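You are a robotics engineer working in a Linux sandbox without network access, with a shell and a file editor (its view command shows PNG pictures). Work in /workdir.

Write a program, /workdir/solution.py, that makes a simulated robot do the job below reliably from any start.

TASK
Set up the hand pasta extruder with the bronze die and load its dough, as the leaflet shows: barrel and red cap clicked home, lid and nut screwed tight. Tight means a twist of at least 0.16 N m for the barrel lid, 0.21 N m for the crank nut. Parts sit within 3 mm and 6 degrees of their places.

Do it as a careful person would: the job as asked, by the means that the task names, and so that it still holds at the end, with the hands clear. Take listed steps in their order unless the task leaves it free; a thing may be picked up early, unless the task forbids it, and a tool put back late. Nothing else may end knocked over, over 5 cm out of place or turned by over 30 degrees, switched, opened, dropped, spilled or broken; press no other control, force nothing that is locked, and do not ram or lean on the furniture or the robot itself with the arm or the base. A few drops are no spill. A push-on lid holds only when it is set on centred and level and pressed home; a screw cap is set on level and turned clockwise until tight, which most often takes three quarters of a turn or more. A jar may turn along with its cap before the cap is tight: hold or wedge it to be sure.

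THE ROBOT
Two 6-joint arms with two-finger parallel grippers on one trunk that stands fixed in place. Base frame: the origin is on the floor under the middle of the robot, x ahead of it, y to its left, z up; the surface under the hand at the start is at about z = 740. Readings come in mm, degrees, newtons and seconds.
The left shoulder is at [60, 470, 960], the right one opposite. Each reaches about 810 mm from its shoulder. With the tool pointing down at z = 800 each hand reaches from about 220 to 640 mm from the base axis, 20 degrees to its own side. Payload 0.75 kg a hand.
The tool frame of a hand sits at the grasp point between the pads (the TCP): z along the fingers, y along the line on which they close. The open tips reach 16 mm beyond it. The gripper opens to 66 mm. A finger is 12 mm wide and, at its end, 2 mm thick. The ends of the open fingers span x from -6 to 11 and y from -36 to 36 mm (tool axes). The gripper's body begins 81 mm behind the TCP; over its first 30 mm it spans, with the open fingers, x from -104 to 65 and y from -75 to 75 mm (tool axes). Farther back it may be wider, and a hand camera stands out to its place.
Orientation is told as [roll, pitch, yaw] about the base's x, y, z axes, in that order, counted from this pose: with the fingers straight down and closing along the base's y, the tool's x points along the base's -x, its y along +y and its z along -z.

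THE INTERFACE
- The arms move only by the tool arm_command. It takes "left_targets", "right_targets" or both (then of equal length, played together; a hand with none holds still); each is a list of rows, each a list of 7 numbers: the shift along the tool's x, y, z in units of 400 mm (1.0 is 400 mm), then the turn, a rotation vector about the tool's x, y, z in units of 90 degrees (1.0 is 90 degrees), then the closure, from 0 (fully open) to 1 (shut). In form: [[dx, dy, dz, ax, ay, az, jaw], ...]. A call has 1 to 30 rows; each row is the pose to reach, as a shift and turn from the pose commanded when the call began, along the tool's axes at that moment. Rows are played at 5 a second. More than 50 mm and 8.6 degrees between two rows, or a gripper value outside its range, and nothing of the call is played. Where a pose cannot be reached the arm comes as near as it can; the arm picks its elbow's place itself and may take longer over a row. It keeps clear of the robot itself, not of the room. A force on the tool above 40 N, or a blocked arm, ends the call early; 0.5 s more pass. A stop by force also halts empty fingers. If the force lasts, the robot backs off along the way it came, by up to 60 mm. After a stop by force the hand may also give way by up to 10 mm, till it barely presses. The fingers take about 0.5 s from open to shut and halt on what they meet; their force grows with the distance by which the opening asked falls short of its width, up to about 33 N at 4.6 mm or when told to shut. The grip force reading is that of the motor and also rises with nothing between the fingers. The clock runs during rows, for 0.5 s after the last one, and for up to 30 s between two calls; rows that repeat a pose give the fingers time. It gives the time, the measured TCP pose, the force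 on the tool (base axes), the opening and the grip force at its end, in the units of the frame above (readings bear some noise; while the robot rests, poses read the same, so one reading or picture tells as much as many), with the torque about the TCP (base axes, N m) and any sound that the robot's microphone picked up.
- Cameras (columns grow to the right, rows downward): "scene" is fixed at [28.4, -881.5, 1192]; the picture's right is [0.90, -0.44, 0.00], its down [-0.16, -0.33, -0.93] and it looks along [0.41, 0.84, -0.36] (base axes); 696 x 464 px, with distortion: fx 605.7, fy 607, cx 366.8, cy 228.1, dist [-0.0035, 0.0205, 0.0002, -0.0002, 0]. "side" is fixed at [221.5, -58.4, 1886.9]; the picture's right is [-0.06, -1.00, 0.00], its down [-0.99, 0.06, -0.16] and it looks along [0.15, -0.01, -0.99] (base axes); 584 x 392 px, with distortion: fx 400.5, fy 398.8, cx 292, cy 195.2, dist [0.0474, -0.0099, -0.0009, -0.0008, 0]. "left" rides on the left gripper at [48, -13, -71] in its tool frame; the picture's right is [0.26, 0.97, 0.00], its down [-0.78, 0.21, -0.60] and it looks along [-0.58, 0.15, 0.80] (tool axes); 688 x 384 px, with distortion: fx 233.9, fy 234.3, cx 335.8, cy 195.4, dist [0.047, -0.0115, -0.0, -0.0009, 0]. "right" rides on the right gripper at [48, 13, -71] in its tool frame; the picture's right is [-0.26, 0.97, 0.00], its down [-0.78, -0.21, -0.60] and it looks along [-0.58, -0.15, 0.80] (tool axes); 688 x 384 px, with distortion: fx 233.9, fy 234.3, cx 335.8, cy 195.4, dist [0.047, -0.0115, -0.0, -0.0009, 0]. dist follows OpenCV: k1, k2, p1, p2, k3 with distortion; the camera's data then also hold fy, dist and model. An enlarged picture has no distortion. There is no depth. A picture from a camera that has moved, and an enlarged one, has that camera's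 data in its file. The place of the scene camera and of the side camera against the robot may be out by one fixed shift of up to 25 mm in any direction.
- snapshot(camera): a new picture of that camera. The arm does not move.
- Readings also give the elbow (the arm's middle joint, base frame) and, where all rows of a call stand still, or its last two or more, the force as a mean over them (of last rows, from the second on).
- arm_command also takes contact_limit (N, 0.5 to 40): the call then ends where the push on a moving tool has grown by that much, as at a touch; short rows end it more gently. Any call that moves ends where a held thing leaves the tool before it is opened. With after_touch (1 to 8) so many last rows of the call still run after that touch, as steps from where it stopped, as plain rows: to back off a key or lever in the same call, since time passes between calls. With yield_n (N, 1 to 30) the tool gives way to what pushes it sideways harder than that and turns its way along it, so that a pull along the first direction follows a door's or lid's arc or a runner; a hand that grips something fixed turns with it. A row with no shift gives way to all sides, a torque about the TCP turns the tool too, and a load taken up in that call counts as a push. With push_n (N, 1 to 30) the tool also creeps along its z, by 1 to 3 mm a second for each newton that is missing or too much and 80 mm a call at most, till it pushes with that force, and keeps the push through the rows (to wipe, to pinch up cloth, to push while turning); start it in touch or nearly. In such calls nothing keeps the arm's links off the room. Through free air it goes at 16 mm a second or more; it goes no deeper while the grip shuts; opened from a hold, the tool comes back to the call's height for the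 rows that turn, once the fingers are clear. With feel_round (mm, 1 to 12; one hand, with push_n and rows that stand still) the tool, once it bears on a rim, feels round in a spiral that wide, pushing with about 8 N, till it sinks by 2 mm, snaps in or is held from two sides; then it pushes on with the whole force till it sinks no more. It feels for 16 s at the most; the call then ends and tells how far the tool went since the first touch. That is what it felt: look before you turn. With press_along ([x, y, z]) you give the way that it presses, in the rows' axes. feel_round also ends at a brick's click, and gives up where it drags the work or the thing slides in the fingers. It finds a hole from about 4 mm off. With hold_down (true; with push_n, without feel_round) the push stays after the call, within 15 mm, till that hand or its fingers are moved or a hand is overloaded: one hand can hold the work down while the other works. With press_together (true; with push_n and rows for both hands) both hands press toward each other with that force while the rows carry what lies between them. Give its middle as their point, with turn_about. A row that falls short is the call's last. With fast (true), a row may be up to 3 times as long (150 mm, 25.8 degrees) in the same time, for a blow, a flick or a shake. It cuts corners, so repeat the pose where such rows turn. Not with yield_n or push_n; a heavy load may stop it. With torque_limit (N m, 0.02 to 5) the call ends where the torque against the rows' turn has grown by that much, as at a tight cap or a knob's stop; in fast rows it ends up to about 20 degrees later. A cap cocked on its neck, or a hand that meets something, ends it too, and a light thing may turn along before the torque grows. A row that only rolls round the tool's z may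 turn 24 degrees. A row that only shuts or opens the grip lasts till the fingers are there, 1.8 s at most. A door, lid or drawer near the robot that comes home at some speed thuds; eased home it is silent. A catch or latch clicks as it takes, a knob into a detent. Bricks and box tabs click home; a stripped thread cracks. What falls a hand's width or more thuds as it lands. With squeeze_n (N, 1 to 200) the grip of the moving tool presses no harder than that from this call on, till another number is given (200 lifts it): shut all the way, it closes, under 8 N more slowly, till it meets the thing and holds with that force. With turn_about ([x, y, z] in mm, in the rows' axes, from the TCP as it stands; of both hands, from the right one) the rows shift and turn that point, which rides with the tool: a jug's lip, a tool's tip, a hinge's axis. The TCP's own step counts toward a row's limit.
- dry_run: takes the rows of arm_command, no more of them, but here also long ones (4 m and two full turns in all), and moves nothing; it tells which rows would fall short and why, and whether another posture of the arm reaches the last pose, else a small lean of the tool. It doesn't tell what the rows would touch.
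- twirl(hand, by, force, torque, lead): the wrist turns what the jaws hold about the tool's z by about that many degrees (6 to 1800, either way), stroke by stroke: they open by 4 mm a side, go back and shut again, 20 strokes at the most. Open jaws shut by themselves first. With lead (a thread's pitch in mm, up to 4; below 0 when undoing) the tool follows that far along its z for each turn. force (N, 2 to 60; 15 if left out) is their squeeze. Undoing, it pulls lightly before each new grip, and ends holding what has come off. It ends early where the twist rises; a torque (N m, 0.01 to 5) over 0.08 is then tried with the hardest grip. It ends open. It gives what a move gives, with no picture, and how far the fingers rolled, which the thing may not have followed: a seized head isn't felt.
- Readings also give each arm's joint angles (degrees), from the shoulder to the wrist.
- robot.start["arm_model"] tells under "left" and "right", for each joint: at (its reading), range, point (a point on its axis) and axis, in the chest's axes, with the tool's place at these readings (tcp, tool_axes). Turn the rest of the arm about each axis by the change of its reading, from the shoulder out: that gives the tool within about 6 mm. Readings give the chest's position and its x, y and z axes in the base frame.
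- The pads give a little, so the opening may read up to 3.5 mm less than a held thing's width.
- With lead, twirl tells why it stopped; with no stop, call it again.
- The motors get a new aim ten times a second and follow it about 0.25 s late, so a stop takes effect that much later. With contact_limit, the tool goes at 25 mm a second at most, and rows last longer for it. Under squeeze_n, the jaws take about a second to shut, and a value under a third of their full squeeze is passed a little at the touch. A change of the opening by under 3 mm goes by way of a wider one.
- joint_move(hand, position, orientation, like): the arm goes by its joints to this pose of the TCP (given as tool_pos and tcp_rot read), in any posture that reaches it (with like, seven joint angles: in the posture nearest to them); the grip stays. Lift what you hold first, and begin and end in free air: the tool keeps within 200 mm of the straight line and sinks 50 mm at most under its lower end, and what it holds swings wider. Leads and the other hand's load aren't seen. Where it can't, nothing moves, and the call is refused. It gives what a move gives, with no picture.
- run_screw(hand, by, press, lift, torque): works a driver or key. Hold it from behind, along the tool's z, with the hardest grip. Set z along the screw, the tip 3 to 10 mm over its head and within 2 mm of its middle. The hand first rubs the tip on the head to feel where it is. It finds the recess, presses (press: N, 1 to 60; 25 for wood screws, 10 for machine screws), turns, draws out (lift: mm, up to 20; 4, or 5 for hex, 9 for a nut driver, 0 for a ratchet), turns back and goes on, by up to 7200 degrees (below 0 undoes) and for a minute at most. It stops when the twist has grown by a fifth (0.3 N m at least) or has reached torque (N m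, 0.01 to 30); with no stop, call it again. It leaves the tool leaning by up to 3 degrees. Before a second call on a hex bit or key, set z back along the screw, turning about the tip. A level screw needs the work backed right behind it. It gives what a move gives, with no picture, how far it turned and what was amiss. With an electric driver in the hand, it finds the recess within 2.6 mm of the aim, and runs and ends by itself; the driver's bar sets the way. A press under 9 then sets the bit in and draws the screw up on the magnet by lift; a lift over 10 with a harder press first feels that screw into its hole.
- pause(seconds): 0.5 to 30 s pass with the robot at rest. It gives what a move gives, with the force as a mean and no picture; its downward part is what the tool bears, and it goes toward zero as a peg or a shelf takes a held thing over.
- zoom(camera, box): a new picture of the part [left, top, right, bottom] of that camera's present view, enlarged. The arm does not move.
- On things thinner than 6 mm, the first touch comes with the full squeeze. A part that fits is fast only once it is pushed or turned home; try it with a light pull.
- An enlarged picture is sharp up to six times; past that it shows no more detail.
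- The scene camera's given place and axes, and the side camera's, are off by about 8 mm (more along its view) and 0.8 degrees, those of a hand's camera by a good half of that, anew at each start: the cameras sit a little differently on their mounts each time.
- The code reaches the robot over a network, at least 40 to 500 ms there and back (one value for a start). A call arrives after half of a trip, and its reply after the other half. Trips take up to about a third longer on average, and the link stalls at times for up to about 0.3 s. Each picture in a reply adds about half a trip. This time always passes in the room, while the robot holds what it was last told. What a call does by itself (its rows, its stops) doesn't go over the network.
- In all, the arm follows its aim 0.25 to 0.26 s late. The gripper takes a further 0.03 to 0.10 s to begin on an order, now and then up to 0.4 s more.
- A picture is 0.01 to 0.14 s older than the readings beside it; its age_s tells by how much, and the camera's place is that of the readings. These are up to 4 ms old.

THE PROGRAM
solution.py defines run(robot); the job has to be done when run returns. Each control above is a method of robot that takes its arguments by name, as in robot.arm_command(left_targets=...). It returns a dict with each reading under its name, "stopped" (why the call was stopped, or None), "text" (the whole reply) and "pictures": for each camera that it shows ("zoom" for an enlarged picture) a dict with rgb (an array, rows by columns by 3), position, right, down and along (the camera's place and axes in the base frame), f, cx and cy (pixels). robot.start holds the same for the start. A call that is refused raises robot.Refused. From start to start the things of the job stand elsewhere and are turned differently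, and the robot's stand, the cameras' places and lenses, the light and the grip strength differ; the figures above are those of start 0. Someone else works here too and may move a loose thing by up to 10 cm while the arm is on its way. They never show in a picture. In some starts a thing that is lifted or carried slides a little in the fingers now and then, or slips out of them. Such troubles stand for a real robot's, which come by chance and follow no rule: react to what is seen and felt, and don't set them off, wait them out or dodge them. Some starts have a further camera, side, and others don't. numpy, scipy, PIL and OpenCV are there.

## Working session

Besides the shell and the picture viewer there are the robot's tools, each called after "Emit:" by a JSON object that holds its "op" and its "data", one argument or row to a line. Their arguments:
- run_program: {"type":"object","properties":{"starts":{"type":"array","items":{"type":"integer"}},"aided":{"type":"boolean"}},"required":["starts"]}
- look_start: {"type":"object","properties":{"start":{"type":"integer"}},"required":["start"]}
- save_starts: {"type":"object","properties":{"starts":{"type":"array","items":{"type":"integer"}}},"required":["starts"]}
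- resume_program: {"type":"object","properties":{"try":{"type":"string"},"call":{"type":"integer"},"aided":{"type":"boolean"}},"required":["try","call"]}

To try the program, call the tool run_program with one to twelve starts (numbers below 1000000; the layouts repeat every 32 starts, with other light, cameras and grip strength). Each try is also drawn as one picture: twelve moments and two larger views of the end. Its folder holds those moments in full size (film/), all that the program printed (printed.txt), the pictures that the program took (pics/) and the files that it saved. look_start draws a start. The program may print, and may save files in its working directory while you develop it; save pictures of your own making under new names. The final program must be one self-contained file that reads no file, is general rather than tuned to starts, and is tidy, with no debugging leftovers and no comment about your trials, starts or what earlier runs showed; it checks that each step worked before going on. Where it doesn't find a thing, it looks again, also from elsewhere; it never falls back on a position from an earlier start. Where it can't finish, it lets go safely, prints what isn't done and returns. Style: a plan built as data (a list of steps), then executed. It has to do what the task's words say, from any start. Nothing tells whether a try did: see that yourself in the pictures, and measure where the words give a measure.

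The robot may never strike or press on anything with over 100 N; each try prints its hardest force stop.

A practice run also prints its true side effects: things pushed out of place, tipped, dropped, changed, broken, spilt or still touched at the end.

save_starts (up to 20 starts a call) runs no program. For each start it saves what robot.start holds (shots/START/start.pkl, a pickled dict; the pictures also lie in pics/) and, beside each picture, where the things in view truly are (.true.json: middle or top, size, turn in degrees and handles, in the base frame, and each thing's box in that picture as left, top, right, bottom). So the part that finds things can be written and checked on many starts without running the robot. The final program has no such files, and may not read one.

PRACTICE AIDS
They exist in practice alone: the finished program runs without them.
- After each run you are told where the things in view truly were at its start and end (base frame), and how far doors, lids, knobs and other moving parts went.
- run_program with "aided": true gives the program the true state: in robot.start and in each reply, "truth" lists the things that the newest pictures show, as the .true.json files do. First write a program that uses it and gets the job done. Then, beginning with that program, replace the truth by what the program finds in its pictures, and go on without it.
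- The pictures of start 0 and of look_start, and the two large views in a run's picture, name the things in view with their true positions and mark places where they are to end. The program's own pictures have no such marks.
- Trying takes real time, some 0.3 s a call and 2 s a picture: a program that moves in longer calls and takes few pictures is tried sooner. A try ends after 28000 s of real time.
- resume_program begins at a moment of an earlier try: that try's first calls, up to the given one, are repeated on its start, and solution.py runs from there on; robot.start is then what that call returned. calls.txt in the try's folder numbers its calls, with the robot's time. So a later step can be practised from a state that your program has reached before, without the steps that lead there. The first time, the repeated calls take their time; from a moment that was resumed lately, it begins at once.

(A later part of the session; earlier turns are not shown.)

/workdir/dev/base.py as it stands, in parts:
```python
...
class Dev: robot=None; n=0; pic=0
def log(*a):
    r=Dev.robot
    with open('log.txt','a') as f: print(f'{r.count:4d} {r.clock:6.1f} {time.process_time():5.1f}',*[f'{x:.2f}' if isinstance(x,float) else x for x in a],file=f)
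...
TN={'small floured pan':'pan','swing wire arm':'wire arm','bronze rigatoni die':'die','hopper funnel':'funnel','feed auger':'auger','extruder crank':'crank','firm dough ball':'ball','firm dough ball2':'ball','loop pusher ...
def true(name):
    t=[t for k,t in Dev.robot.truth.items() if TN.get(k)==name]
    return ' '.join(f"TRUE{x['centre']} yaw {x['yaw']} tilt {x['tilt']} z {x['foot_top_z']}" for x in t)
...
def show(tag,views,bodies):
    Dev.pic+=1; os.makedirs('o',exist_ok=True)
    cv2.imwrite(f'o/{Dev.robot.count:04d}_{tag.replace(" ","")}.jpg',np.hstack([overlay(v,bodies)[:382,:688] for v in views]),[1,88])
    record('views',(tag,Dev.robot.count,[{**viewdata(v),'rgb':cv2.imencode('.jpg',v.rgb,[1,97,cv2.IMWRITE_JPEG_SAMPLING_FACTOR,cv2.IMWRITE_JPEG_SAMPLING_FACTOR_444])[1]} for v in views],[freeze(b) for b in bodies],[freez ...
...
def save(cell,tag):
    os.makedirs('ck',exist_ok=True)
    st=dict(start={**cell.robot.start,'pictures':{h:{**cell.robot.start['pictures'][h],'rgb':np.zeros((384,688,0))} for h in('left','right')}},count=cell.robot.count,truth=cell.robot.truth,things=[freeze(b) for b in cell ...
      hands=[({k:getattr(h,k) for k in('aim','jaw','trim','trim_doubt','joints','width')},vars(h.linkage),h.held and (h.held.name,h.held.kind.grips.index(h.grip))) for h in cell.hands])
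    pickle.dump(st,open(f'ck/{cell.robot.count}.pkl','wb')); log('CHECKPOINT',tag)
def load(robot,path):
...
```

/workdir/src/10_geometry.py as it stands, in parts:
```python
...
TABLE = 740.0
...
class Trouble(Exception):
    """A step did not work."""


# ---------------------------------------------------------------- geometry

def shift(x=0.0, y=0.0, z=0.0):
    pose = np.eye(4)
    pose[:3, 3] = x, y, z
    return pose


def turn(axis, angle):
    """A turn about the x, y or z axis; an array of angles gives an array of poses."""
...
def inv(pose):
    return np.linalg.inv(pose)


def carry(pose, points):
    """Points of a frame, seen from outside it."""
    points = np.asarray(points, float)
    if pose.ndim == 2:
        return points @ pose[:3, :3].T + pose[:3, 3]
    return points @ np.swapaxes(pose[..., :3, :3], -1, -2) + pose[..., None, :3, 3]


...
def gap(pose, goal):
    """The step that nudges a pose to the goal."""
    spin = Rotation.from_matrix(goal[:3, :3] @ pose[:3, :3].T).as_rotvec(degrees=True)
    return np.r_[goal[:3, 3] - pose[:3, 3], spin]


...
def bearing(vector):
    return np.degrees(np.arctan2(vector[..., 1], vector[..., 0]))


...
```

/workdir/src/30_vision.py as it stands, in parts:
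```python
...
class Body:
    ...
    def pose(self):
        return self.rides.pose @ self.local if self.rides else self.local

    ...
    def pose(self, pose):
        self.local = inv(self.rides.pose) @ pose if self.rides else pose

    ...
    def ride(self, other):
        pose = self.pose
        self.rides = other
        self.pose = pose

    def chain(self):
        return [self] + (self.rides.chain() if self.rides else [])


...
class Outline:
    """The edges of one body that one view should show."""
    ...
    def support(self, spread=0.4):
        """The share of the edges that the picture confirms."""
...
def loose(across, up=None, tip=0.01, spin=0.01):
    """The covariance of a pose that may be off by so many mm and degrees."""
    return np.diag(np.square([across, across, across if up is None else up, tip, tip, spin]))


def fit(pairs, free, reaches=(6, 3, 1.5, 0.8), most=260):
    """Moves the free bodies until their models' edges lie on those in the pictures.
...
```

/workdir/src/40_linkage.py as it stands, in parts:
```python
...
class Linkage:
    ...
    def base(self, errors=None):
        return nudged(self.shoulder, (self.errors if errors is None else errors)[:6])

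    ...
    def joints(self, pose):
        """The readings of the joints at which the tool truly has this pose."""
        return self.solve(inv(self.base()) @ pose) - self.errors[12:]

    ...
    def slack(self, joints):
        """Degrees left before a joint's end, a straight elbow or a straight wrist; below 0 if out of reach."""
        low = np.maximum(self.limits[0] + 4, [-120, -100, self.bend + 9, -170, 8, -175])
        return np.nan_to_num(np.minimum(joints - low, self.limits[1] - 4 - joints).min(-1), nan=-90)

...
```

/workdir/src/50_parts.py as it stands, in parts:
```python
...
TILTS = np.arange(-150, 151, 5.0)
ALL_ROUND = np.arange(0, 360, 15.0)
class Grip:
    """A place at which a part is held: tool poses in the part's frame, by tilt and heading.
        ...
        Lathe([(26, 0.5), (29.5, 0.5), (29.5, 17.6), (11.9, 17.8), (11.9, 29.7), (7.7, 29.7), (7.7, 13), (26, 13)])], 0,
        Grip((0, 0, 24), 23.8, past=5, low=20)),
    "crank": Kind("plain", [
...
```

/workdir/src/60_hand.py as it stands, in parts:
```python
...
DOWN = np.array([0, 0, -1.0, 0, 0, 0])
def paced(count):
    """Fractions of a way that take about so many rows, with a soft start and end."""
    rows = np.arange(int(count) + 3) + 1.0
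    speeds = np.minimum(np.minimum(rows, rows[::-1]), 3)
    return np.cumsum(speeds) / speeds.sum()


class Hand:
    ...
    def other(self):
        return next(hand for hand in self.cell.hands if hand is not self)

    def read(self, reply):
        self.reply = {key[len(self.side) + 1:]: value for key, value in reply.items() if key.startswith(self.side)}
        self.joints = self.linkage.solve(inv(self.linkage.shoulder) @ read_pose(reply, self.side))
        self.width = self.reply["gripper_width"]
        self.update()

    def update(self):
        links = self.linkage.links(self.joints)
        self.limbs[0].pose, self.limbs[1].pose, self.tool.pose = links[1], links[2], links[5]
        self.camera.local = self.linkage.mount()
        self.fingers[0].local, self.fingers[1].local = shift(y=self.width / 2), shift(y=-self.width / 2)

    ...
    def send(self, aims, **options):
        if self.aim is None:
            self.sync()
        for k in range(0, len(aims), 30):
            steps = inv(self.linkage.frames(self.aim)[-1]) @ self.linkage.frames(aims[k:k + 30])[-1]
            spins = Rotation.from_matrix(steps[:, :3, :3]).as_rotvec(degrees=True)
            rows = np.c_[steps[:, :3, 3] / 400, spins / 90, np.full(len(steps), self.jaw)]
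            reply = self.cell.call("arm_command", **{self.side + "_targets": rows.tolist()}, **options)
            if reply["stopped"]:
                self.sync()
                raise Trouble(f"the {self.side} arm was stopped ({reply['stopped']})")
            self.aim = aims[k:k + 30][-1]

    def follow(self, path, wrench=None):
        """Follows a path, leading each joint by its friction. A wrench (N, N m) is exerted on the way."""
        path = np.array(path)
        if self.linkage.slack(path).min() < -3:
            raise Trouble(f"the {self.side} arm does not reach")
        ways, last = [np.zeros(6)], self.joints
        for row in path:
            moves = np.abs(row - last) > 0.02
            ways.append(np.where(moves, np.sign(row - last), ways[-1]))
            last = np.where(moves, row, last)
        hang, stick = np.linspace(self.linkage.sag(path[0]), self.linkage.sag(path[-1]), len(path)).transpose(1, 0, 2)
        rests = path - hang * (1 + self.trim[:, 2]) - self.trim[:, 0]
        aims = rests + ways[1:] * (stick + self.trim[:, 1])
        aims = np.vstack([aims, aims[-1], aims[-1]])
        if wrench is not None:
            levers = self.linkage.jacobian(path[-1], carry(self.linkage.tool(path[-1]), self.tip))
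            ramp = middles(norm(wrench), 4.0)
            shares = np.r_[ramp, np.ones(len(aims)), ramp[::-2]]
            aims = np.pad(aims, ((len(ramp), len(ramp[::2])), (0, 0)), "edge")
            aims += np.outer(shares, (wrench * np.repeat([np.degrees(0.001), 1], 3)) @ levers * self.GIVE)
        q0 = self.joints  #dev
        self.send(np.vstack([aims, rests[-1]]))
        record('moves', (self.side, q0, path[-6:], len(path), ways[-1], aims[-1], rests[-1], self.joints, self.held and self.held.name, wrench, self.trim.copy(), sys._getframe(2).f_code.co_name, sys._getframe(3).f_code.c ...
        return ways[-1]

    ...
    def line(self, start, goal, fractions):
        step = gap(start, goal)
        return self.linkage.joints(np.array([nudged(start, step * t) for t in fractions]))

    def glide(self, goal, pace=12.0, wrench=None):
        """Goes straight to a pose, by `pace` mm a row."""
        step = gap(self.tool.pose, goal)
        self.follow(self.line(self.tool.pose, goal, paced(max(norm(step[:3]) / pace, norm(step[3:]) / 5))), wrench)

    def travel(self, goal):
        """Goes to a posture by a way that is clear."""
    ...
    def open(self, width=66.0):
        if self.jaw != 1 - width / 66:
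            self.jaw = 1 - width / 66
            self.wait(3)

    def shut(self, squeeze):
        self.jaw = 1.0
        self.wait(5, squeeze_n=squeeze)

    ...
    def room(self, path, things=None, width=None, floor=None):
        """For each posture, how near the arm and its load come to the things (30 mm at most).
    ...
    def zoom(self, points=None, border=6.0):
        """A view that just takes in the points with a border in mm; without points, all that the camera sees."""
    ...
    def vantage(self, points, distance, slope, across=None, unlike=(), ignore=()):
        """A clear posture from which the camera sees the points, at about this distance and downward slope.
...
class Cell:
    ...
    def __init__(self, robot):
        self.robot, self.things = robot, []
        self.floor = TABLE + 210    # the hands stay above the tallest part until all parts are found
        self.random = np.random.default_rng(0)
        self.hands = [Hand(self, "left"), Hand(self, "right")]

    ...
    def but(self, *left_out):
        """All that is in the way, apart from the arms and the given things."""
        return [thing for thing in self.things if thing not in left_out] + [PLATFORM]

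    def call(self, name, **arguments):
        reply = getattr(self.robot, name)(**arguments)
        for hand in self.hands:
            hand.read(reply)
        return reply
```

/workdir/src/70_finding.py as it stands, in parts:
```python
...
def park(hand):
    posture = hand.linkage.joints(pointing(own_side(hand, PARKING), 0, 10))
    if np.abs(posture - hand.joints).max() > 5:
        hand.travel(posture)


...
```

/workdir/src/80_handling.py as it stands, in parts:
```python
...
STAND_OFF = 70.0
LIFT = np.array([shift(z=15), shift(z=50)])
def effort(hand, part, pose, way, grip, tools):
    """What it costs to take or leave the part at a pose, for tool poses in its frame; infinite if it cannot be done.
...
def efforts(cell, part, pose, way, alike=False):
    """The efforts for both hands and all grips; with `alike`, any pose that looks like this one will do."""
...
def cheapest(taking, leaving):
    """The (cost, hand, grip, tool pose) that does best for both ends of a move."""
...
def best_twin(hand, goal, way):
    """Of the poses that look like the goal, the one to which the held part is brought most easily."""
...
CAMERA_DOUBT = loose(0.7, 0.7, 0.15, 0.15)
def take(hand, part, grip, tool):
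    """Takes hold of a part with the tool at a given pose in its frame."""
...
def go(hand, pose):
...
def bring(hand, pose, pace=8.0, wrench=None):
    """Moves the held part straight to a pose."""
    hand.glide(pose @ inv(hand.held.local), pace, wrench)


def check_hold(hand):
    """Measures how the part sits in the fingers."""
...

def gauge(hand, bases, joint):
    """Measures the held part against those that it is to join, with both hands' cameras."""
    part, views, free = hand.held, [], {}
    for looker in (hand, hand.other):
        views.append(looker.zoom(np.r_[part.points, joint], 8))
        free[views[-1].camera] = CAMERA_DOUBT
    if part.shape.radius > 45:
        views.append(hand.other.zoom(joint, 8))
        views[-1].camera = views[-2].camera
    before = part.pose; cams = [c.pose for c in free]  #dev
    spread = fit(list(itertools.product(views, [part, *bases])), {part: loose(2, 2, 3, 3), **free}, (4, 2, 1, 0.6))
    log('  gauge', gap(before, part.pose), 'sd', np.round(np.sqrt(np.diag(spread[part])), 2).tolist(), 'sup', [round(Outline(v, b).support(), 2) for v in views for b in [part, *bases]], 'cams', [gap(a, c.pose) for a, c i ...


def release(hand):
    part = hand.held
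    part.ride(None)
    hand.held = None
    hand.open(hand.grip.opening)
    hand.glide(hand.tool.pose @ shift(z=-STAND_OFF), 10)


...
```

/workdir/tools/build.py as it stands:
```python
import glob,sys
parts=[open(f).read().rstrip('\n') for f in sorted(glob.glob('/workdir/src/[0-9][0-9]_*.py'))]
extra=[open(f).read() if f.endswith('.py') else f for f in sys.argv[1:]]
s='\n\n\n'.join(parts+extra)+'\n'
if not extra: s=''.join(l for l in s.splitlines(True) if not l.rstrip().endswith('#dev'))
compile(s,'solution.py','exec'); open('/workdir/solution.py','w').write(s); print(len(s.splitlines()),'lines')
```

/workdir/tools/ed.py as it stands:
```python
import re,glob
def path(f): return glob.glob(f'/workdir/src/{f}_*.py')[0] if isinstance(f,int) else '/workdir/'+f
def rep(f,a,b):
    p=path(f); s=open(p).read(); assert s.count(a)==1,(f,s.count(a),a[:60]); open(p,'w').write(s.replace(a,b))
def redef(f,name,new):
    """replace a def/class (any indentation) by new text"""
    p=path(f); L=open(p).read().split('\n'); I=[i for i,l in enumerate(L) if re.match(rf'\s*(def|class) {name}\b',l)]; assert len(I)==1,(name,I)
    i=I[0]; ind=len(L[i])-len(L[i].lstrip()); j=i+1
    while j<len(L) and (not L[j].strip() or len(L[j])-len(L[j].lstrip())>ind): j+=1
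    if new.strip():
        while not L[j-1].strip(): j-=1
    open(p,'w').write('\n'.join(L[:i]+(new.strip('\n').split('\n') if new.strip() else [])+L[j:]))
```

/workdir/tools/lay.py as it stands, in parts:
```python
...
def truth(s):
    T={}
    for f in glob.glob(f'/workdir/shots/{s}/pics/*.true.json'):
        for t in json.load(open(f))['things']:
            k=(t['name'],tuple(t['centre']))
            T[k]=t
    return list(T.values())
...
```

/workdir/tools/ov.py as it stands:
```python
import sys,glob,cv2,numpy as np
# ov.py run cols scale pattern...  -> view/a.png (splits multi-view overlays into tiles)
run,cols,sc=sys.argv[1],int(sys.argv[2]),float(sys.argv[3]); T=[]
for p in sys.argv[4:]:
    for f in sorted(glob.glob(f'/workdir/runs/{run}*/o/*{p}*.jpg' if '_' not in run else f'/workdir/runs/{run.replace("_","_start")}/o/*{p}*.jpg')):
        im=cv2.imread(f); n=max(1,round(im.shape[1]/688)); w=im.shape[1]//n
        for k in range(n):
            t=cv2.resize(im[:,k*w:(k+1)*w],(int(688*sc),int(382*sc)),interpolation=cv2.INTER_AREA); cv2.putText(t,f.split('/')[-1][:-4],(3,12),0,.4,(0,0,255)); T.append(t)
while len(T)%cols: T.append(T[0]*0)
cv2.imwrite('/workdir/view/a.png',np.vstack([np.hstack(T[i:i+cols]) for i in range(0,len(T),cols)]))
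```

```bash
cd /workdir && cat > /tmp/e.py <<'E'
exec(open('tools/ed.py').read())
rep(50,'''        Grip((0, 0, 24), 23.8, past=5, low=20)),''','''        Grip((0, 0, 10), 59, past=8, low=3)),''')
rep(60,'''    def follow(self, path, wrench=None):''','''    def follow(self, path, wrench=None, **options):''')
rep(60,'''self.send(np.vstack([aims, rests[-1]]))''','''self.send(np.vstack([aims, rests[-1]]), **options)''')
rep(60,'''raise Trouble(f"the {self.side} arm was stopped ({reply['stopped']})")''','''raise Stopped(reply["stopped"])''')
rep(10,'''    """A step did not work."""
''','''    """A step did not work."""


class Stopped(Trouble):
    """The robot ended a move early."""
''')
rep(60,'''self.robot, self.things = robot, []''','''self.robot, self.things, self.heard = robot, [], ""''')
rep(60,'''            hand.read(reply)
        return reply''','''            hand.read(reply)
        self.heard += "".join(line for line in reply["text"].splitlines() if line.startswith("heard"))
        return reply''')
s=open('src/80_handling.py').read()
s=s[:s.index('def gauge(')]
s+='''def release(hand):
    hand.held.ride(None)
    hand.held = None
    hand.open(hand.grip.opening)
    hand.glide(hand.tool.pose @ shift(z=-STAND_OFF), 10)
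'''
open('src/80_handling.py','w').write(s)
open('src/85_fitting.py','w').write('''# ---------------------------------------------------------------- fitting a part

HOVER = 14.0
PLAY = {"barrel": loose(0.2, 0.2, 1, 1), "auger": loose(0.3, 0.2, 0.3, 4), "crank": loose(0.3, 0.3, 1, 3)}


class Fitting:
    """A part's seat on its base, and the heights over that seat at which it may catch on its way down."""

    def __init__(self, cell, part, base, seat, catches=(), radius=10):
        self.cell, self.part, self.base, self.seat = cell, cell[part], cell[base], seat
        self.catches, self.radius = catches, radius
        self.way = np.array([shift(z=catches[0] / 2), shift(z=catches[0] + 25)])

    @property
    def goal(self):
        return self.base.pose @ self.seat

    @property
    def height(self):
        return gap(self.goal, self.part.pose)[2]

    def joint(self, height):
        """Points round the place where the part's foot is at a given height."""
        return carry(self.goal @ turn("z", ALL_ROUND[::2]), [(self.radius, 0, height + z) for z in (-20, -5, 10, 25)]).reshape(-1, 3)

    def offer(self):
        """Brings the part over its seat, with the other hand's camera looking on."""
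        self.hand = hand = fetch(self.cell, self.part, self.goal, self.way)
        self.seat = inv(self.base.pose) @ best_twin(hand, self.goal, self.way)
        go(hand, self.way[-1] @ self.goal @ inv(self.part.local))
        joint = self.joint(self.catches[-1])
        sight = (joint.mean(0) - hand.camera.pose[:3, 3]) * [1, 1, 0]
        hand.other.travel(hand.other.vantage(joint, 200, 20, sight, ignore=[self.part, self.base]))

    def gauge(self):
        """Measures the held part against those that it is to join, with both hands' cameras."""
        hand, part, joint = self.hand, self.part, np.r_[self.joint(self.height), self.joint(self.catches[-1])]
        views = [looker.zoom(np.r_[part.points, joint], 8) for looker in (hand, hand.other)]
        free = {part: loose(2, 2, 3, 3 if part.kind.period else 0.01), **{view.camera: CAMERA_DOUBT for view in views}}
        if part.shape.radius > 45:
            views.append(hand.other.zoom(joint, 8))
            views[-1].camera = views[-2].camera
        built = [thing for thing in self.cell.things if self.cell["stand"] in thing.chain()]
        free.update({thing: PLAY[thing.name] for thing in built if thing.name in PLAY})
        before = {b: b.pose for b in free}  #dev
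        fit(list(itertools.product(views, [part, *built])), free, (4, 2, 1, 0.6))
        log('  gauge', *[f'{b.name or "cam"} {gap(before[b], b.pose)}' for b in free if b.name], 'sup', [round(Outline(v, b).support(), 2) for v in views for b in [part, self.base]], 'off', gap(self.goal, part.pose)); show('gauge' + part.name, views, [part, *built])  #dev

    def insert(self):
        """Lowers the part past each place where it may catch; where it does, lifts it and aims anew."""
        hand, part, offset = self.hand, self.part, np.zeros(3)
        bring(hand, self.goal @ shift(z=self.catches[0] + HOVER), 4)
        for catch in self.catches:
            self.gauge()
            for attempt in range(12):
                if self.height < catch - 2:
                    break
                if attempt:
                    bring(hand, shift(*offset) @ self.goal @ shift(z=catch + HOVER), 6)
                    self.gauge()
                bring(hand, shift(*offset) @ self.goal @ shift(z=catch - 9), 3)
                miss = gap(self.goal @ shift(z=self.height), part.pose)
                log('  peck', catch, self.height, miss, 'offset', offset)  #dev
                offset[:2] = np.clip(offset[:2] - 0.5 * miss[:2], -3, 3)
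            else:
                raise Trouble(f"the {part.name} does not go on")
        bring(hand, self.goal, 4)
        log('  down', gap(self.goal, part.pose))  #dev

    def verify(self):
        part, looker = self.part, self.hand.other
        view = looker.zoom(part.points, 15)
        part.ride(self.base)
        part.local = self.seat
        fit([(view, part), (view, self.base)], {part: loose(0.5, 2, 0.5, 3), view.camera: CAMERA_DOUBT}, (4, 2, 1, 0.6))
        log('  VERIFY', part.name, gap(self.goal, part.pose), Outline(view, part).support(), true(part.name)); show('done' + part.name, [view], [part, self.base])  #dev


def fetch(cell, part, goal, way):
    cost, hand, grip, tool = cheapest(efforts(cell, part, part.pose, LIFT), efforts(cell, part, goal, way, True))
    if np.isinf(cost):
        raise Trouble("no grip")
    take(hand, part, grip, tool)
    bring(hand, LIFT[-1] @ part.pose)
    check_hold(hand)
    return hand


def swing(hand, axis, tool, start, end, pace, wrench=None, **options):
    """Takes the tool, given in the frame `axis`, round that frame's z axis from one angle to another."""
    angles = start + (end - start) * paced(abs(end - start) / pace)
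    hand.follow(hand.linkage.joints(axis @ turn("z", angles) @ tool), wrench, **options)


def free_arc(hand, axis, tool):
    """The angles between which the open hand can swing round the axis."""
    ends = []
    for sign in (-1, 1):
        angles = sign * np.arange(0, 61, 5)
        path = hand.linkage.joints(axis @ turn("z", angles) @ tool)
        clear = hand.room(path, hand.cell.but(hand.held), hand.grip.opening) > 0.5
        clear &= (hand.room(path, hand.other.bodies, hand.grip.opening) > 12) & (hand.linkage.slack(path) > 5)
        clear[1:] &= np.abs(np.diff(path, axis=0)).max(1) < 25
        ends.append(angles[np.cumprod(clear[1:]).sum()])
    return ends
''')
E
python3 /tmp/e.py; cat > dev/e5.py <<'E'
def state(hand,tag,pose):
    log(tag,gap(pose,hand.tool.pose),'T',hand.reply['torque'],'F',hand.reply['contact_force'],'w',hand.width)
def screw(f,rise,pitch,squeeze):
    hand,part=f.hand,f.part; tool=inv(part.local); low,high=free_arc(hand,f.goal,tool); log('arc',low,high); angle=0; done=0
    upright=f.cell['stand'].pose@shift(z=f.goal[2,3]-TABLE)@turn('z',bearing(f.goal[:,0])-bearing(f.cell['stand'].pose[:,0]))
    for stroke in range(14):
        axis=upright@shift(z=-min(rise,done*pitch/360))
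        try: swing(hand,axis,tool,angle,low,5 if done<rise/pitch*360-200 else 2,2*DOWN,torque_limit=0.25); state(hand,f'end {done}',axis@turn('z',low)@tool)
        except Stopped as e:
            log(e); a=bearing((inv(axis)@hand.tool.pose@inv(tool))[:,0]); state(hand,f'stop {done+angle-a}',axis@turn('z',a)@tool)
            for k in range(1,5):
                hand.glide(axis@turn('z',a-2*k)@tool); state(hand,f'proof',axis@turn('z',a-2*k)@tool)
                if hand.reply['torque'][2]>0.5: return
        now=bearing((inv(axis)@hand.tool.pose@inv(tool))[:,0]); done+=angle-now
        v=hand.zoom(part.points,15); log(true(part.name),true('auger'))
        hand.open(hand.grip.opening); swing(hand,axis,tool,now,high,7); angle=high; state(hand,'back',axis@turn('z',high)@tool); hand.shut(squeeze)
def experiment(robot):
    cell=load(robot,'/workdir/runs/016_start0/ck/205.pkl')
    for a,b in [('wire arm','stand'),('die','stand'),('cap','stand'),('barrel','stand'),('funnel','barrel'),('auger','barrel')]: cell[a].ride(cell[b])
    f=Fitting(cell,'lid','barrel',shift(z=147.1),(55,29.5,9),30); f.offer(); f.insert(); park(f.hand.other); screw(f,9,3,20); release(f.hand); f.seat=f.seat@shift(z=-9); f.hand=f.hand.other; f.verify(); save(cell,'lid done')
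    f=Fitting(cell,'crank','auger',shift(z=155.1)@turn('z',90*np.round((125-bearing(cell['auger'].pose[:,0]))/90)),(33.7,20.5),11); f.offer(); cell.seat=f.seat; save(cell,'crank offered'); f.insert(); release(f.hand); f.verify(); save(cell,'crank done')
E
python3 tools/build.py dev/base.py dev/e5.py
```

```text
1598 lines
```

Emit:
{"op": "resume_program", "data": {
  "try": "016_start0",
  "call": 205,
  "aided": true
}}

```text
start 0: the program ran to its end; ended at 748 s after 117 calls; force stops 0; side effects: none; picture: runs/021_start0/film.png
truly, at the start (base frame, mm): small floured pan middle [315.0, 118.0, 750.0], turned -175.0 degrees; swing wire arm middle [401.0, 437.0, 751.0], turned 90.0 degrees; bronze rigatoni die middle [390.0, -184.0, 751.0], turned -165.0 degrees; hopper funnel middle [523.0, 204.0, 758.0], turned -82.0 degrees; feed auger middle [610.0, -134.0, 834.0], turned 101.0 degrees; extruder crank middle [293.0, -325.0, 751.0], turned -83.0 degrees; firm dough ball middle [590.0, 276.0, 754.0], turned -146.0 degrees; firm dough ball middle [431.0, 226.0, 754.0], turned -3.0 degrees; loop pusher middle [449.0, 318.0, 786.0], turned 86.0 degrees; post cap middle [273.0, -41.0, 748.0], turned -165.0 degrees; extruder barrel middle [562.0, -469.0, 815.0], turned 85.0 degrees; barrel lid middle [629.0, 41.0, 755.0], turned 176.0 degrees; crank nut middle [389.0, -353.0, 749.0], turned -50.0 degrees; steel spaghetti die middle [306.0, -115.0, 751.0], turned -90.0 degrees; extruder stand middle [481.0, 6.0, 785.0], turned -90.0 degrees; dough board middle [521.0, 315.0, 744.0], turned -90.0 degrees
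truly, at the end (base frame, mm): small floured pan middle [315.0, 118.0, 750.0], turned -175.0 degrees; swing wire arm middle [410.0, 118.0, 801.0], turned 165.0 degrees; bronze rigatoni die middle [471.0, 0.0, 820.0], turned -163.0 degrees; hopper funnel middle [469.0, -63.0, 933.0], turned -169.0 degrees; feed auger middle [470.0, 1.0, 925.0], turned 136.0 degrees; extruder crank middle [437.0, 32.0, 1016.0], turned 136.0 degrees; firm dough ball middle [590.0, 276.0, 754.0], turned -146.0 degrees; firm dough ball middle [431.0, 226.0, 754.0], turned -3.0 degrees; loop pusher middle [449.0, 318.0, 786.0], turned 86.0 degrees; post cap middle [471.0, 88.0, 821.0], turned -142.0 degrees; extruder barrel middle [471.0, -27.0, 892.0], turned -92.0 degrees; barrel lid middle [471.0, 1.0, 970.0], turned 179.0 degrees; crank nut middle [389.0, -353.0, 749.0], turned -50.0 degrees; extruder stand middle [481.0, 6.0, 785.0], turned -90.0 degrees; steel spaghetti die middle [306.0, -115.0, 751.0], turned -90.0 degrees; leaflet middle [776.0, -16.0, 873.0], turned -91.0 degrees
```

```bash
cd /workdir && cat > tools/lg <<'E'
#!/bin/bash
# lg RUN[_start] : compact log
r=${1/_/_start}; cat /workdir/runs/$r*/log.txt | sed 's/TRUE//g; s/\.0\([],\ ]\)/\1/g; s/  */ /g; s/\[ /[/g; s/-0\. /0 /g; s/\. / /g' | grep -v "joints allow a turn about the tool's z of: [^|]*$"
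E
chmod +x tools/lg; tools/lg 021 | cut -c1-240
```

```text
 207 457.6 2.2 take lid left tilt 45.00 moved [1.7 1.2 0.9 0 0 0 ] support 0.95
 208 461.4 2.2 at grip [0 -1 -0.5 -0.1 -0.1 -0.4]
 209 463.2 2.2 shut 57.30 32.70 [-0.1 -0.7 -0.9 0.1 -0.1 -0.4]
 211 466.2 2.3 hold [0 0.2 -0.6 0.5 0.4 0 ] support 0.88 w 57.30
 217 483.8 4.1 gauge lid [-0.2 0.7 -0.5 0.1 -0.9 0 ] auger [0 0.2 -0.3 -0.1 0.1 0.9] barrel [0 0 0 -0.4 -0.1 0.2] sup [0.88, 0.87, 0.99, 0.74] off [-0.8 0.2 66.3 0.8 -0.6 -0.4]
 218 487.8 4.3 peck 55 44.86 [1.2 0.2 0 -0.2 0 0.2] offset [0 0 0.]
 220 487.8 4.9 gauge lid [0 -0.5 -0.1 0.2 -0.1 0 ] auger [0 0.2 -0.2 0.1 0 -0.7] barrel [0 0 0 0.1 0.1 0 ] sup [0.88, 0.9, 0.94, 0.68] off [0.7 -0.1 44.8 -0.1 -0.2 0.2]
 221 492.2 5 peck 29.50 18.62 [-1.3 0.7 0 0.4 0.1 -0.3] offset [-0.6 -0.1 0 ]
 223 492.2 5.7 gauge lid [-0.1 -0.6 -0.8 -0.6 0.1 0 ] auger [-0.4 -0.1 -0.8 0.2 0.2 1.9] barrel [-0.1 0 -0.1 0.3 0.1 -0.3] sup [0.84, 0.83, 0.88, 0.67] off [-1.6 0.9 17.9 -0.6 0.1 0 ]
 224 496 5.9 peck 9 -0.03 [-0.4 0.3 0 0 0.2 0 ] offset [0 -0.5 0 ]
 225 497.8 5.9 down [-0.3 0.2 0 -0.1 0.1 0.3]
 226 502.2 5.9 arc -60 60
 227 507.2 5.9 end 0 [-1 -0.4 -0.1 0.1 -0.2 -0.2] T [-0.04, 0.07, -0.14] F [2.4, -1.9, 0.5] w 57.10
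 228 507.2 6 [471, -1, 979] yaw 119 tilt 0 z [964, 994] [470, 0, 925] yaw 133 tilt 0 z [831, 1020]
 230 514 6 back [-0.1 -0.1 0.1 0 -0.2 -0.2] T [0.06, -0.01, 0.02] F [3.6, -7.5, 0.5] w 65.90
 233 523.5 6 end 60.2472358050204 [0.4 1.2 1.4 -0.2 0.2 0.2] T [0.13, 0.08, -0.07] F [6.3, -1.4, 3.3] w 56.90
 234 523.5 6 [472, -2, 978] yaw -1 tilt 1 z [963, 993] [471, -1, 925] yaw 133 tilt 1 z [831, 1020]
 236 530.1 6 back [-0.3 1.3 2.8 0 -0.2 0 ] T [-0.06, -0.07, -0.01] F [-5.1, 6.6, -2.1] w 65.90
 239 539.5 6.1 end 180.08299314164015 [0.2 0.6 3.3 -0.2 0 0 ] T [-0.07, 0.09, 0.01] F [-6.8, 6, -0.2] w 58.00
 240 539.5 6.1 [472, -2, 977] yaw -121 tilt 1 z [962, 992] [471, -1, 925] yaw 133 tilt 0 z [831, 1020]
 242 546.2 6.1 back [-0.3 1 4.1 -0.1 -0.1 0 ] T [-0.1, -0.02, -0.02] F [-4.4, 7.9, -2.2] w 65.90
 245 555.8 6.1 end 300.10233300023793 [0.6 0.4 5.7 -0.6 -0.1 0.2] T [-0.02, 0.09, -0.06] F [2.4, 0, 3.2] w 57.10
 246 555.8 6.1 [472, -2, 976] yaw 119 tilt 1 z [960, 991] [471, -1, 925] yaw 133 tilt 1 z [831, 1020]
 248 562.6 6.2 back [0.5 -0.2 0.8 -0.1 -0.2 -0.2] T [0.07, 0.02, 0] F [3.6, -6.6, 1] w 65.90
 251 572.1 6.2 end 419.8758610331694 [-0.5 0.6 1 -0.3 0.1 0.1] T [0.02, 0.16, -0.1] F [3.2, -1.2, 1.5] w 57.10
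 252 572.1 6.2 [471, -1, 975] yaw 0 tilt 1 z [960, 990] [470, -1, 925] yaw 133 tilt 0 z [831, 1020]
 254 579.1 6.2 back [0.7 0.3 -0.9 0.1 -0.1 0 ] T [0.03, -0.01, -0.02] F [-0.1, -1.6, -0.6] w 65.90
 257 588.7 6.2 end 539.7466395317516 [-0.5 0.7 -0.7 0.2 0 0 ] T [-0.15, -0.12, -0.04] F [-4.7, 3.3, -3.7] w 58.00
 258 588.7 6.3 [471, -1, 974] yaw -120 tilt 0 z [959, 989] [470, 0, 925] yaw 133 tilt 0 z [831, 1020]
 260 595.2 6.3 back [-0.1 -0.2 0.2 0 0 -0.2] T [0.08, 0.04, 0.02] F [4.1, -6.3, 0.5] w 65.90
 263 604.6 6.3 end 659.776517971561 [1 1.5 -1.6 0.2 0.1 0.1] T [-0.06, -0.03, -0.04] F [-2.8, 1.1, -1.7] w 57.50
 264 604.6 6.3 [472, -1, 973] yaw 121 tilt 0 z [958, 988] [471, -1, 925] yaw 133 tilt 1 z [831, 1020]
 266 611.2 6.3 back [-0.1 1.1 2.9 0.1 -0.2 -0.1] T [0.02, 0, 0.01] F [-4, 4.7, -1.6] w 65.90
 269 620.8 6.4 end 779.671852149354 [0.5 1 3.6 -0.4 0 0.2] T [0.16, 0.09, -0.08] F [6, -1.5, 3.8] w 57.30
 270 620.8 6.4 [472, -2, 972] yaw 1 tilt 1 z [957, 987] [471, -1, 925] yaw 133 tilt 0 z [831, 1020]
 272 627.5 6.4 back [0.2 -0.9 2.8 -0.3 -0.4 -0.5] T [0.06, -0.02, 0.02] F [3.3, -4.8, 1.4] w 65.90
 276 644.9 6.4 end 899.481848592955 [0.4 1 3.7 -0.5 0.1 0.2] T [0.21, 0.22, -0.07] F [7, -1.4, 4.7] w 58.00
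 277 644.9 6.4 [472, -2, 971] yaw -120 tilt 1 z [956, 986] [471, -1, 925] yaw 133 tilt 0 z [831, 1020]
 279 651.6 6.5 back [0 1.4 4 -0.1 -0.1 0.3] T [-0.08, -0.06, 0.05] F [-4.3, 7.3, -2] w 65.90
 281 662.9 6.5 TEXT arm_command left joints allow a turn about the tool's z of: [190, -160] | stopped in row 30 (left hand): the torque grew by the amount asked; the commanded pose is now the measured one
 282 663.7 6.5 TEXT joint_move 
 282 663.7 6.5 stopped in row 30 (left hand): the torque grew by the amount asked; the commanded pose is now the measured one
 282 663.7 6.5 stop 1073.8636416422712 [-1 1.3 -1.4 0.4 0.1 0 ] T [-0.2, 0.04, -0.11] F [1.1, 0.2, -0.2] w 57.30
 283 665.5 6.5 proof [0.5 0.8 -1.5 0.1 0.1 0.3] T [-0.21, 0.26, -0.21] F [0.5, 0.6, 0.3] w 57.30
 284 667.3 6.5 proof [1.1 0.8 -1.6 0 0.1 0.5] T [-0.02, 0.16, 0.06] F [1.2, -0.6, 0] w 57.30
 285 669.1 6.5 proof [0.9 0.9 -1.6 0 0.2 0.6] T [0.08, 0.08, 0.3] F [-0.4, -1.9, 1.1] w 57.30
 286 670.9 6.5 proof [0.7 1.1 -1.4 0 0.3 0.3] T [0.02, 0.17, 0.07] F [1.1, -1.2, 0.5] w 57.30
 287 670.9 6.6 [473, 0, 970] yaw 179 tilt 0 z [955, 986] [471, 0, 925] yaw 133 tilt 1 z [831, 1020]
 289 675.9 6.6 back [1 -0.1 0.6 0 -0.3 -0.2] T [0, -0.02, -0.04] F [0.1, 1.7, 0] w 65.90
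 292 688.9 6.6 TEXT arm_command left joints allow a turn about the tool's z of: [140, -200] | stopped in row 10 (left hand): the torque grew by the amount asked; the commanded pose is now the measured one
 293 689.7 6.6 stopped in row 10 (left hand): the torque grew by the amount asked; the commanded pose is now the measured one
 293 689.7 6.6 stop 1154.2817999805968 [1.4 -1 0.2 -0.3 0.2 0 ] T [-0.07, 0.07, -0.07] F [0.8, -0.1, 0.3] w 58.00
 294 691.5 6.6 proof [1.4 -0.5 0.1 -0.5 0.2 0.8] T [-0.07, -0.17, 0.59] F [0.6, -3, -0.2] w 58.00
 297 695.8 6.8 VERIFY lid [-0.4 0.8 0.7 0 0.6 0 ] 0.85 [471, 1, 970] yaw 178 tilt 1 z [955, 986]
 297 695.8 6.8 CHECKPOINT lid done
 300 702 7.6 take crank right tilt 85.00 moved [0.4 0.3 0.5 0.2 -0.1 -0.4] support 0.90
 302 707 7.6 at grip [-1.5 -1.1 -1.5 0.3 0.5 0.1]
 303 708.8 7.6 shut 20.80 32.90 [-0.3 -1.5 -1.3 0.1 0.1 0.1]
 305 711.8 7.7 hold [0.5 -0.3 -0.9 -0.4 0.9 0.4] support 0.86 w 20.80
 309 730.8 7.9 CHECKPOINT crank offered
 313 733 8.8 gauge crank [-0.6 -0.5 0.3 -0.3 0.4 0 ] auger [-0.2 0 0.2 -0.1 -0.3 0.6] barrel [0.1 0 0 -0.5 -0.3 -0.4] sup [0.85, 0, 0.9, 0.87, 0.89, 0.86] off [-0.4 0.7 48.1 -0.5 0.4 -0.7]
 314 737.5 9 peck 33.70 23.98 [-1.7 2.8 0 -0.2 0 0.3] offset [0 0 0.]
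 317 737.5 9.6 gauge crank [-0.1 0.9 0.1 0.5 -0.2 0.1] auger [0.1 0 -0.1 -0.1 0 -0.2] barrel [0.1 -0.1 0 -0.1 0.1 -0.2] sup [0.85, 0.29, 0.91, 0.91, 0.9, 0.92] off [-1.8 3.5 24.2 0.3 -0.2 0.5]
 318 741.2 9.8 peck 20.50 11.50 [-0.3 0.2 0 -0.5 -0.3 0 ] offset [0.8 -1.4 0 ]
 319 743.4 9.8 down [0.6 0.2 0.3 -0.3 -0.4 -0.2]
 322 748 9.9 VERIFY crank [-0.3 0.9 0.7 -0.2 -1.6 -4.9] 0.81 [437, 32, 1016] yaw 136 tilt 5 z [978, 1053]
 322 748 9.9 CHECKPOINT crank done
 322 748 9.9 END
```

```bash
cd /workdir && python3 - <<'E'
s=open('dev/e5.py').read()
s=s[:s.index('def experiment')]+'''def experiment(robot):
    cell=load(robot,'/workdir/runs/021_start0/ck/322.pkl')
    crank=cell['crank']; crank.pose=crank.pose@turn('z',4.9)@turn('y',3)
    f=Fitting(cell,'nut','auger',shift(z=184),(4.4,),14); f.offer(); cell.seat=f.seat; save(cell,'nut offered'); hand=f.hand; other=hand.other
    bring(hand,f.goal@shift(z=16),4); f.gauge()
    for k in range(3):
        bring(hand,f.goal@shift(z=-5),3); f.gauge(); log(true('nut'))
        if f.height<2.5: break
        bring(hand,f.goal@shift(z=16),4)
    save(cell,'nut on')
    grip=crank.kind.grips[0]; level=cell['stand'].pose@shift(z=246.1)@turn('z',bearing(crank.pose[:,0]))
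    a=90-bearing(crank.pose[:,0])
    c=effort(other,crank,level,[],grip,grip.poses)+effort(other,crank,level@turn('z',a),[],grip,grip.poses)
    i=np.unravel_index(c.argmin(),c.shape); log(c.min(),TILTS[i[0]],ALL_ROUND[i[1]]); tool=grip.poses[i]
    other.travel(other.linkage.joints(crank.pose@tool@shift(z=-STAND_OFF))); other.open(40); other.glide(crank.pose@tool,8); other.shut(200); other.held,other.grip=crank,grip; crank.ride(other.tool)
    bring(other,level); other.zoom(); log(true('crank'),true('auger'),true('nut'))
    swing(other,level,inv(crank.local),0,a,3); state(other,'turned',level@turn('z',a)@tool); other.zoom(); log(true('crank'),true('auger'),true('nut')); save(cell,'crank held')
    screw(f,9,3,200); other.zoom(); log(true('crank'),true('auger'),true('nut')); save(cell,'screwed')
'''
open('dev/e5.py','w').write(s)
E
python3 tools/build.py dev/base.py dev/e5.py
```

```text
1611 lines
```

Emit:
{"op": "resume_program", "data": {
  "try": "021_start0",
  "call": 322,
  "aided": true
}}

```text
start 0: the program ran to its end; ended at 813 s after 26 calls; force stops 0; side effects: hp nut is still touched; picture: runs/022_start0/film.png
truly, at the start (base frame, mm): small floured pan middle [315.0, 118.0, 750.0], turned -175.0 degrees; swing wire arm middle [401.0, 437.0, 751.0], turned 90.0 degrees; bronze rigatoni die middle [390.0, -184.0, 751.0], turned -165.0 degrees; hopper funnel middle [523.0, 204.0, 758.0], turned -82.0 degrees; feed auger middle [610.0, -134.0, 834.0], turned 101.0 degrees; extruder crank middle [293.0, -325.0, 751.0], turned -83.0 degrees; firm dough ball middle [590.0, 276.0, 754.0], turned -146.0 degrees; firm dough ball middle [431.0, 226.0, 754.0], turned -3.0 degrees; loop pusher middle [449.0, 318.0, 786.0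], turned 86.0 degrees; post cap middle [273.0, -41.0, 748.0], turned -165.0 degrees; extruder barrel middle [562.0, -469.0, 815.0], turned 85.0 degrees; barrel lid middle [629.0, 41.0, 755.0], turned 176.0 degrees; crank nut middle [389.0, -353.0, 749.0], turned -50.0 degrees; steel spaghetti die middle [306.0, -115.0, 751.0], turned -90.0 degrees; extruder stand middle [481.0, 6.0, 785.0], turned -90.0 degrees; dough board middle [521.0, 315.0, 744.0], turned -90.0 degrees
truly, at the end (base frame, mm): small floured pan middle [315.0, 118.0, 750.0], turned -175.0 degrees; swing wire arm middle [410.0, 118.0, 801.0], turned 165.0 degrees; hopper funnel middle [481.0, -73.0, 930.0], turned -167.0 degrees; feed auger middle [481.0, -8.0, 926.0], turned 106.0 degrees; extruder crank middle [479.0, 28.0, 1022.0], turned 106.0 degrees; firm dough ball middle [590.0, 276.0, 754.0], turned -146.0 degrees; firm dough ball middle [431.0, 226.0, 754.0], turned -3.0 degrees; loop pusher middle [449.0, 318.0, 786.0], turned 86.0 degrees; post cap middle [471.0, 88.0, 821.0], turned -142.0 degrees; extruder barrel middle [478.0, -32.0, 893.0], turned -90.0 degrees; barrel lid middle [485.0, -11.0, 973.0], turned -162.0 degrees; crank nut middle [491.0, -15.0, 1023.0], turned -121.0 degrees; extruder stand middle [481.0, 6.0, 785.0], turned -90.0 degrees; leaflet middle [776.0, -16.0, 873.0], turned -91.0 degrees; steel spaghetti die middle [306.0, -115.0, 751.0], turned -90.0 degrees; dough board middle [521.0, 315.0, 744.0], turned -90.0 degrees
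<run_path>.Stopped: stopped in row 16 (left hand): the held thing left the tool; the commanded pose is now the measured one
```

```bash
cd /workdir && tools/lg 022 | cut -c1-260
```

```text
 326 762.8 1.9 take nut right tilt 30.00 moved [-0.5 2 0.7 0 0 2.4] support 0.89
 328 767.9 2 at grip [1.3 -0.8 -1.1 0 -0.2 0 ]
 329 769.6 2 shut 26.70 33.40 [1.3 -0.3 -1.3 0.1 -0.3 -0.1]
 331 772.6 2.1 hold [-0.1 -0.3 -0.4 0.1 -0.2 -0.1] support 0.95 w 26.70
 334 787.5 2.4 CHECKPOINT nut offered
 337 790.1 3 gauge nut [-0.3 -1.5 0.9 0 0.2 0 ] auger [0.2 0 0 -0.6 0.6 0.9] crank [2.4 0.6 -0.1 -1.3 0.6 0.4] barrel [0 0 0 0.1 0.9 0.8] sup [0.92, 0.83, 0.94, 0.85] off [-2 -3.2 16.4 0.4 -0.3 -0.8]
 340 794.3 3.7 gauge nut [0.2 0.4 -0.5 -0.5 0.1 0 ] auger [0.2 0 0.1 0 0.5 -0.2] crank [1.8 0 0.3 0.7 0.3 -0.1] barrel [0 0 0 0 0 0.1] sup [0.92, 0, 0.9, 0] off [-0.3 0.5 -0.9 -0.2 -0.6 0 ]
 340 794.3 3.8 [473, 2, 1023] yaw -116 tilt 1 z [1013, 1032]
 340 794.3 3.8 CHECKPOINT nut on
 340 794.3 4.3 0.97 15.00 210.00
 346 808.4 4.4 [445, 25, 1022] yaw 138 tilt 0 z [988, 1055] [474, -2, 926] yaw 137 tilt 3 z [830, 1021] [479, -4, 1023] yaw -117 tilt 3 z [1013, 1033]
 347 812.3 4.4 TEXT arm_command left joints allow a turn about the tool's z of: [160, -190] | stopped in row 16 (left hand): the held thing left the tool; the commanded pose is now the measured one
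 348 813.1 4.4 TEXT joint_move 
 348 813.1 4.4 Traceback (most recent call last):
 File "solution.py", line 1571, in run
 try: experiment(robot)
 ~~~~~~~~~~^^^^^^^
 File "solution.py", line 1609, in experiment
 swing(other,level,inv(crank.local),0,a,3); state(other,'turned',level@turn('z',a)@tool); other.zoom(); log(true('crank'),true('auger'),true('nut')); save(cell,'crank held')
 ~~~~~^^^^^^^^^^^^^^^^^^^^^^^^^^^^^^^^^^^^
 File "solution.py", line 1479, in swing
 hand.follow(hand.linkage.joints(axis @ turn("z", angles) @ tool), wrench, **options)
 ~~~~~~~~~~~^^^^^^^^^^^^^^^^^^^^^^^^^^^^^^^^^^^^^^^^^^^^^^^^^^^^^^^^^^^^^^^^^^^^^^^^^
 File "solution.py", line 978, in follow
 self.send(np.vstack([aims, rests[-1]]), **options)
 ~~~~~~~~~^^^^^^^^^^^^^^^^^^^^^^^^^^^^^^^^^^^^^^^^^
 File "solution.py", line 954, in send
 raise Stopped(reply["stopped"])
<run_path>.Stopped: stopped in row 16 (left hand): the held thing left the tool; the commanded pose is now the measured one

 348 813.1 4.4 END
```

```bash
cd /workdir && rm -f view/a.png; python3 tools/ov.py 022 2 1 gaugenut; python3 - <<'E'
import cv2,glob,numpy as np
F=sorted(glob.glob('/workdir/runs/022_start0/film/*')); print(F[-3:])
a=cv2.imread('/workdir/view/a.png')
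b=np.hstack([cv2.resize(cv2.imread(f)[0:300,200:500],(458,458),interpolation=cv2.INTER_CUBIC) for f in F[-3:]])
cv2.imwrite('/workdir/view/a.png',np.vstack([a[:,:1374],b]))
E
```

```text
['/workdir/runs/022_start0/film/09_738s.png', '/workdir/runs/022_start0/film/10_778s.png', '/workdir/runs/022_start0/film/11_813s.png']
```

View /workdir/view/a.png

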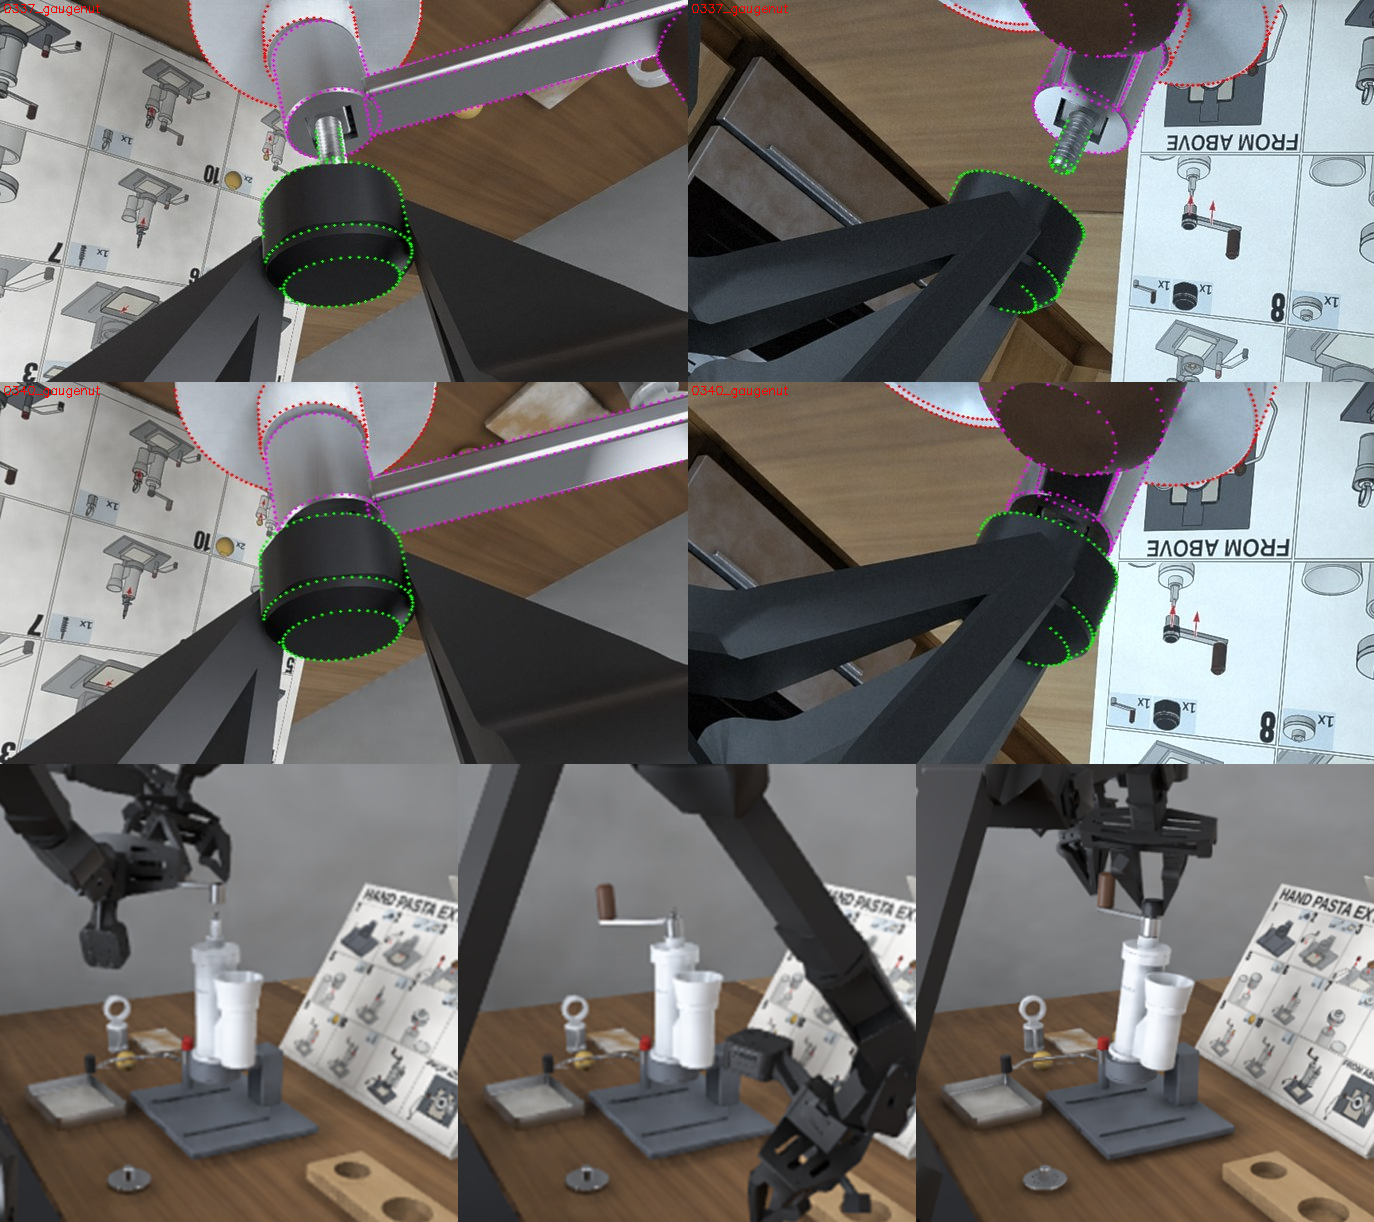

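```bash
cd /workdir && cat >> dev/base.py <<'E'
def brief(*names):
    T={TN.get(k):t for k,t in Dev.robot.truth.items()}
    return ' '.join(f"{n}{[int(x) for x in T[n]['centre']]} y{T[n]['yaw']:.0f} t{T[n]['tilt']}" for n in names if n in T)
E
python3 - <<'E'
s=open('dev/e5.py').read()
s=s[:s.index('def experiment')]+'''def experiment(robot):
    cell=load(robot,'/workdir/runs/022_start0/ck/340.pkl')
    f=Fitting(cell,'nut','auger',cell.seat,(4.4,),14); hand=f.hand=cell.hands[1]; other=hand.other; part=f.part
    tool=inv(part.local); low,high=free_arc(hand,f.goal,tool); log('arc',low,high,bearing(hand.tool.pose[:,2])); angle=0; done=0
    upright=cell['stand'].pose@shift(z=part.pose[2,3]-TABLE)@turn('z',bearing(f.goal[:,0])-bearing(cell['stand'].pose[:,0])); log(gap(upright,part.pose))
    park(other); low,high=free_arc(hand,upright,tool); log('arc',low,high)
    for stroke in range(12):
        axis=upright@shift(z=-min(7,done*2/360))
        swing(hand,axis,tool,angle,low,4,1*DOWN); done+=angle-low; hand.zoom(); log(done,gap(axis@turn('z',low),part.pose),hand.reply['torque'][2],hand.width,brief('nut','auger','crank','lid'))
        if robot.truth['feed auger']['yaw']<110: break
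        hand.open(44); swing(hand,axis,tool,low,high,7); angle=high; hand.shut(200); save(cell,'regrip')
'''
open('dev/e5.py','w').write(s)
E
python3 tools/build.py dev/base.py dev/e5.py
```

```text
1607 lines
```

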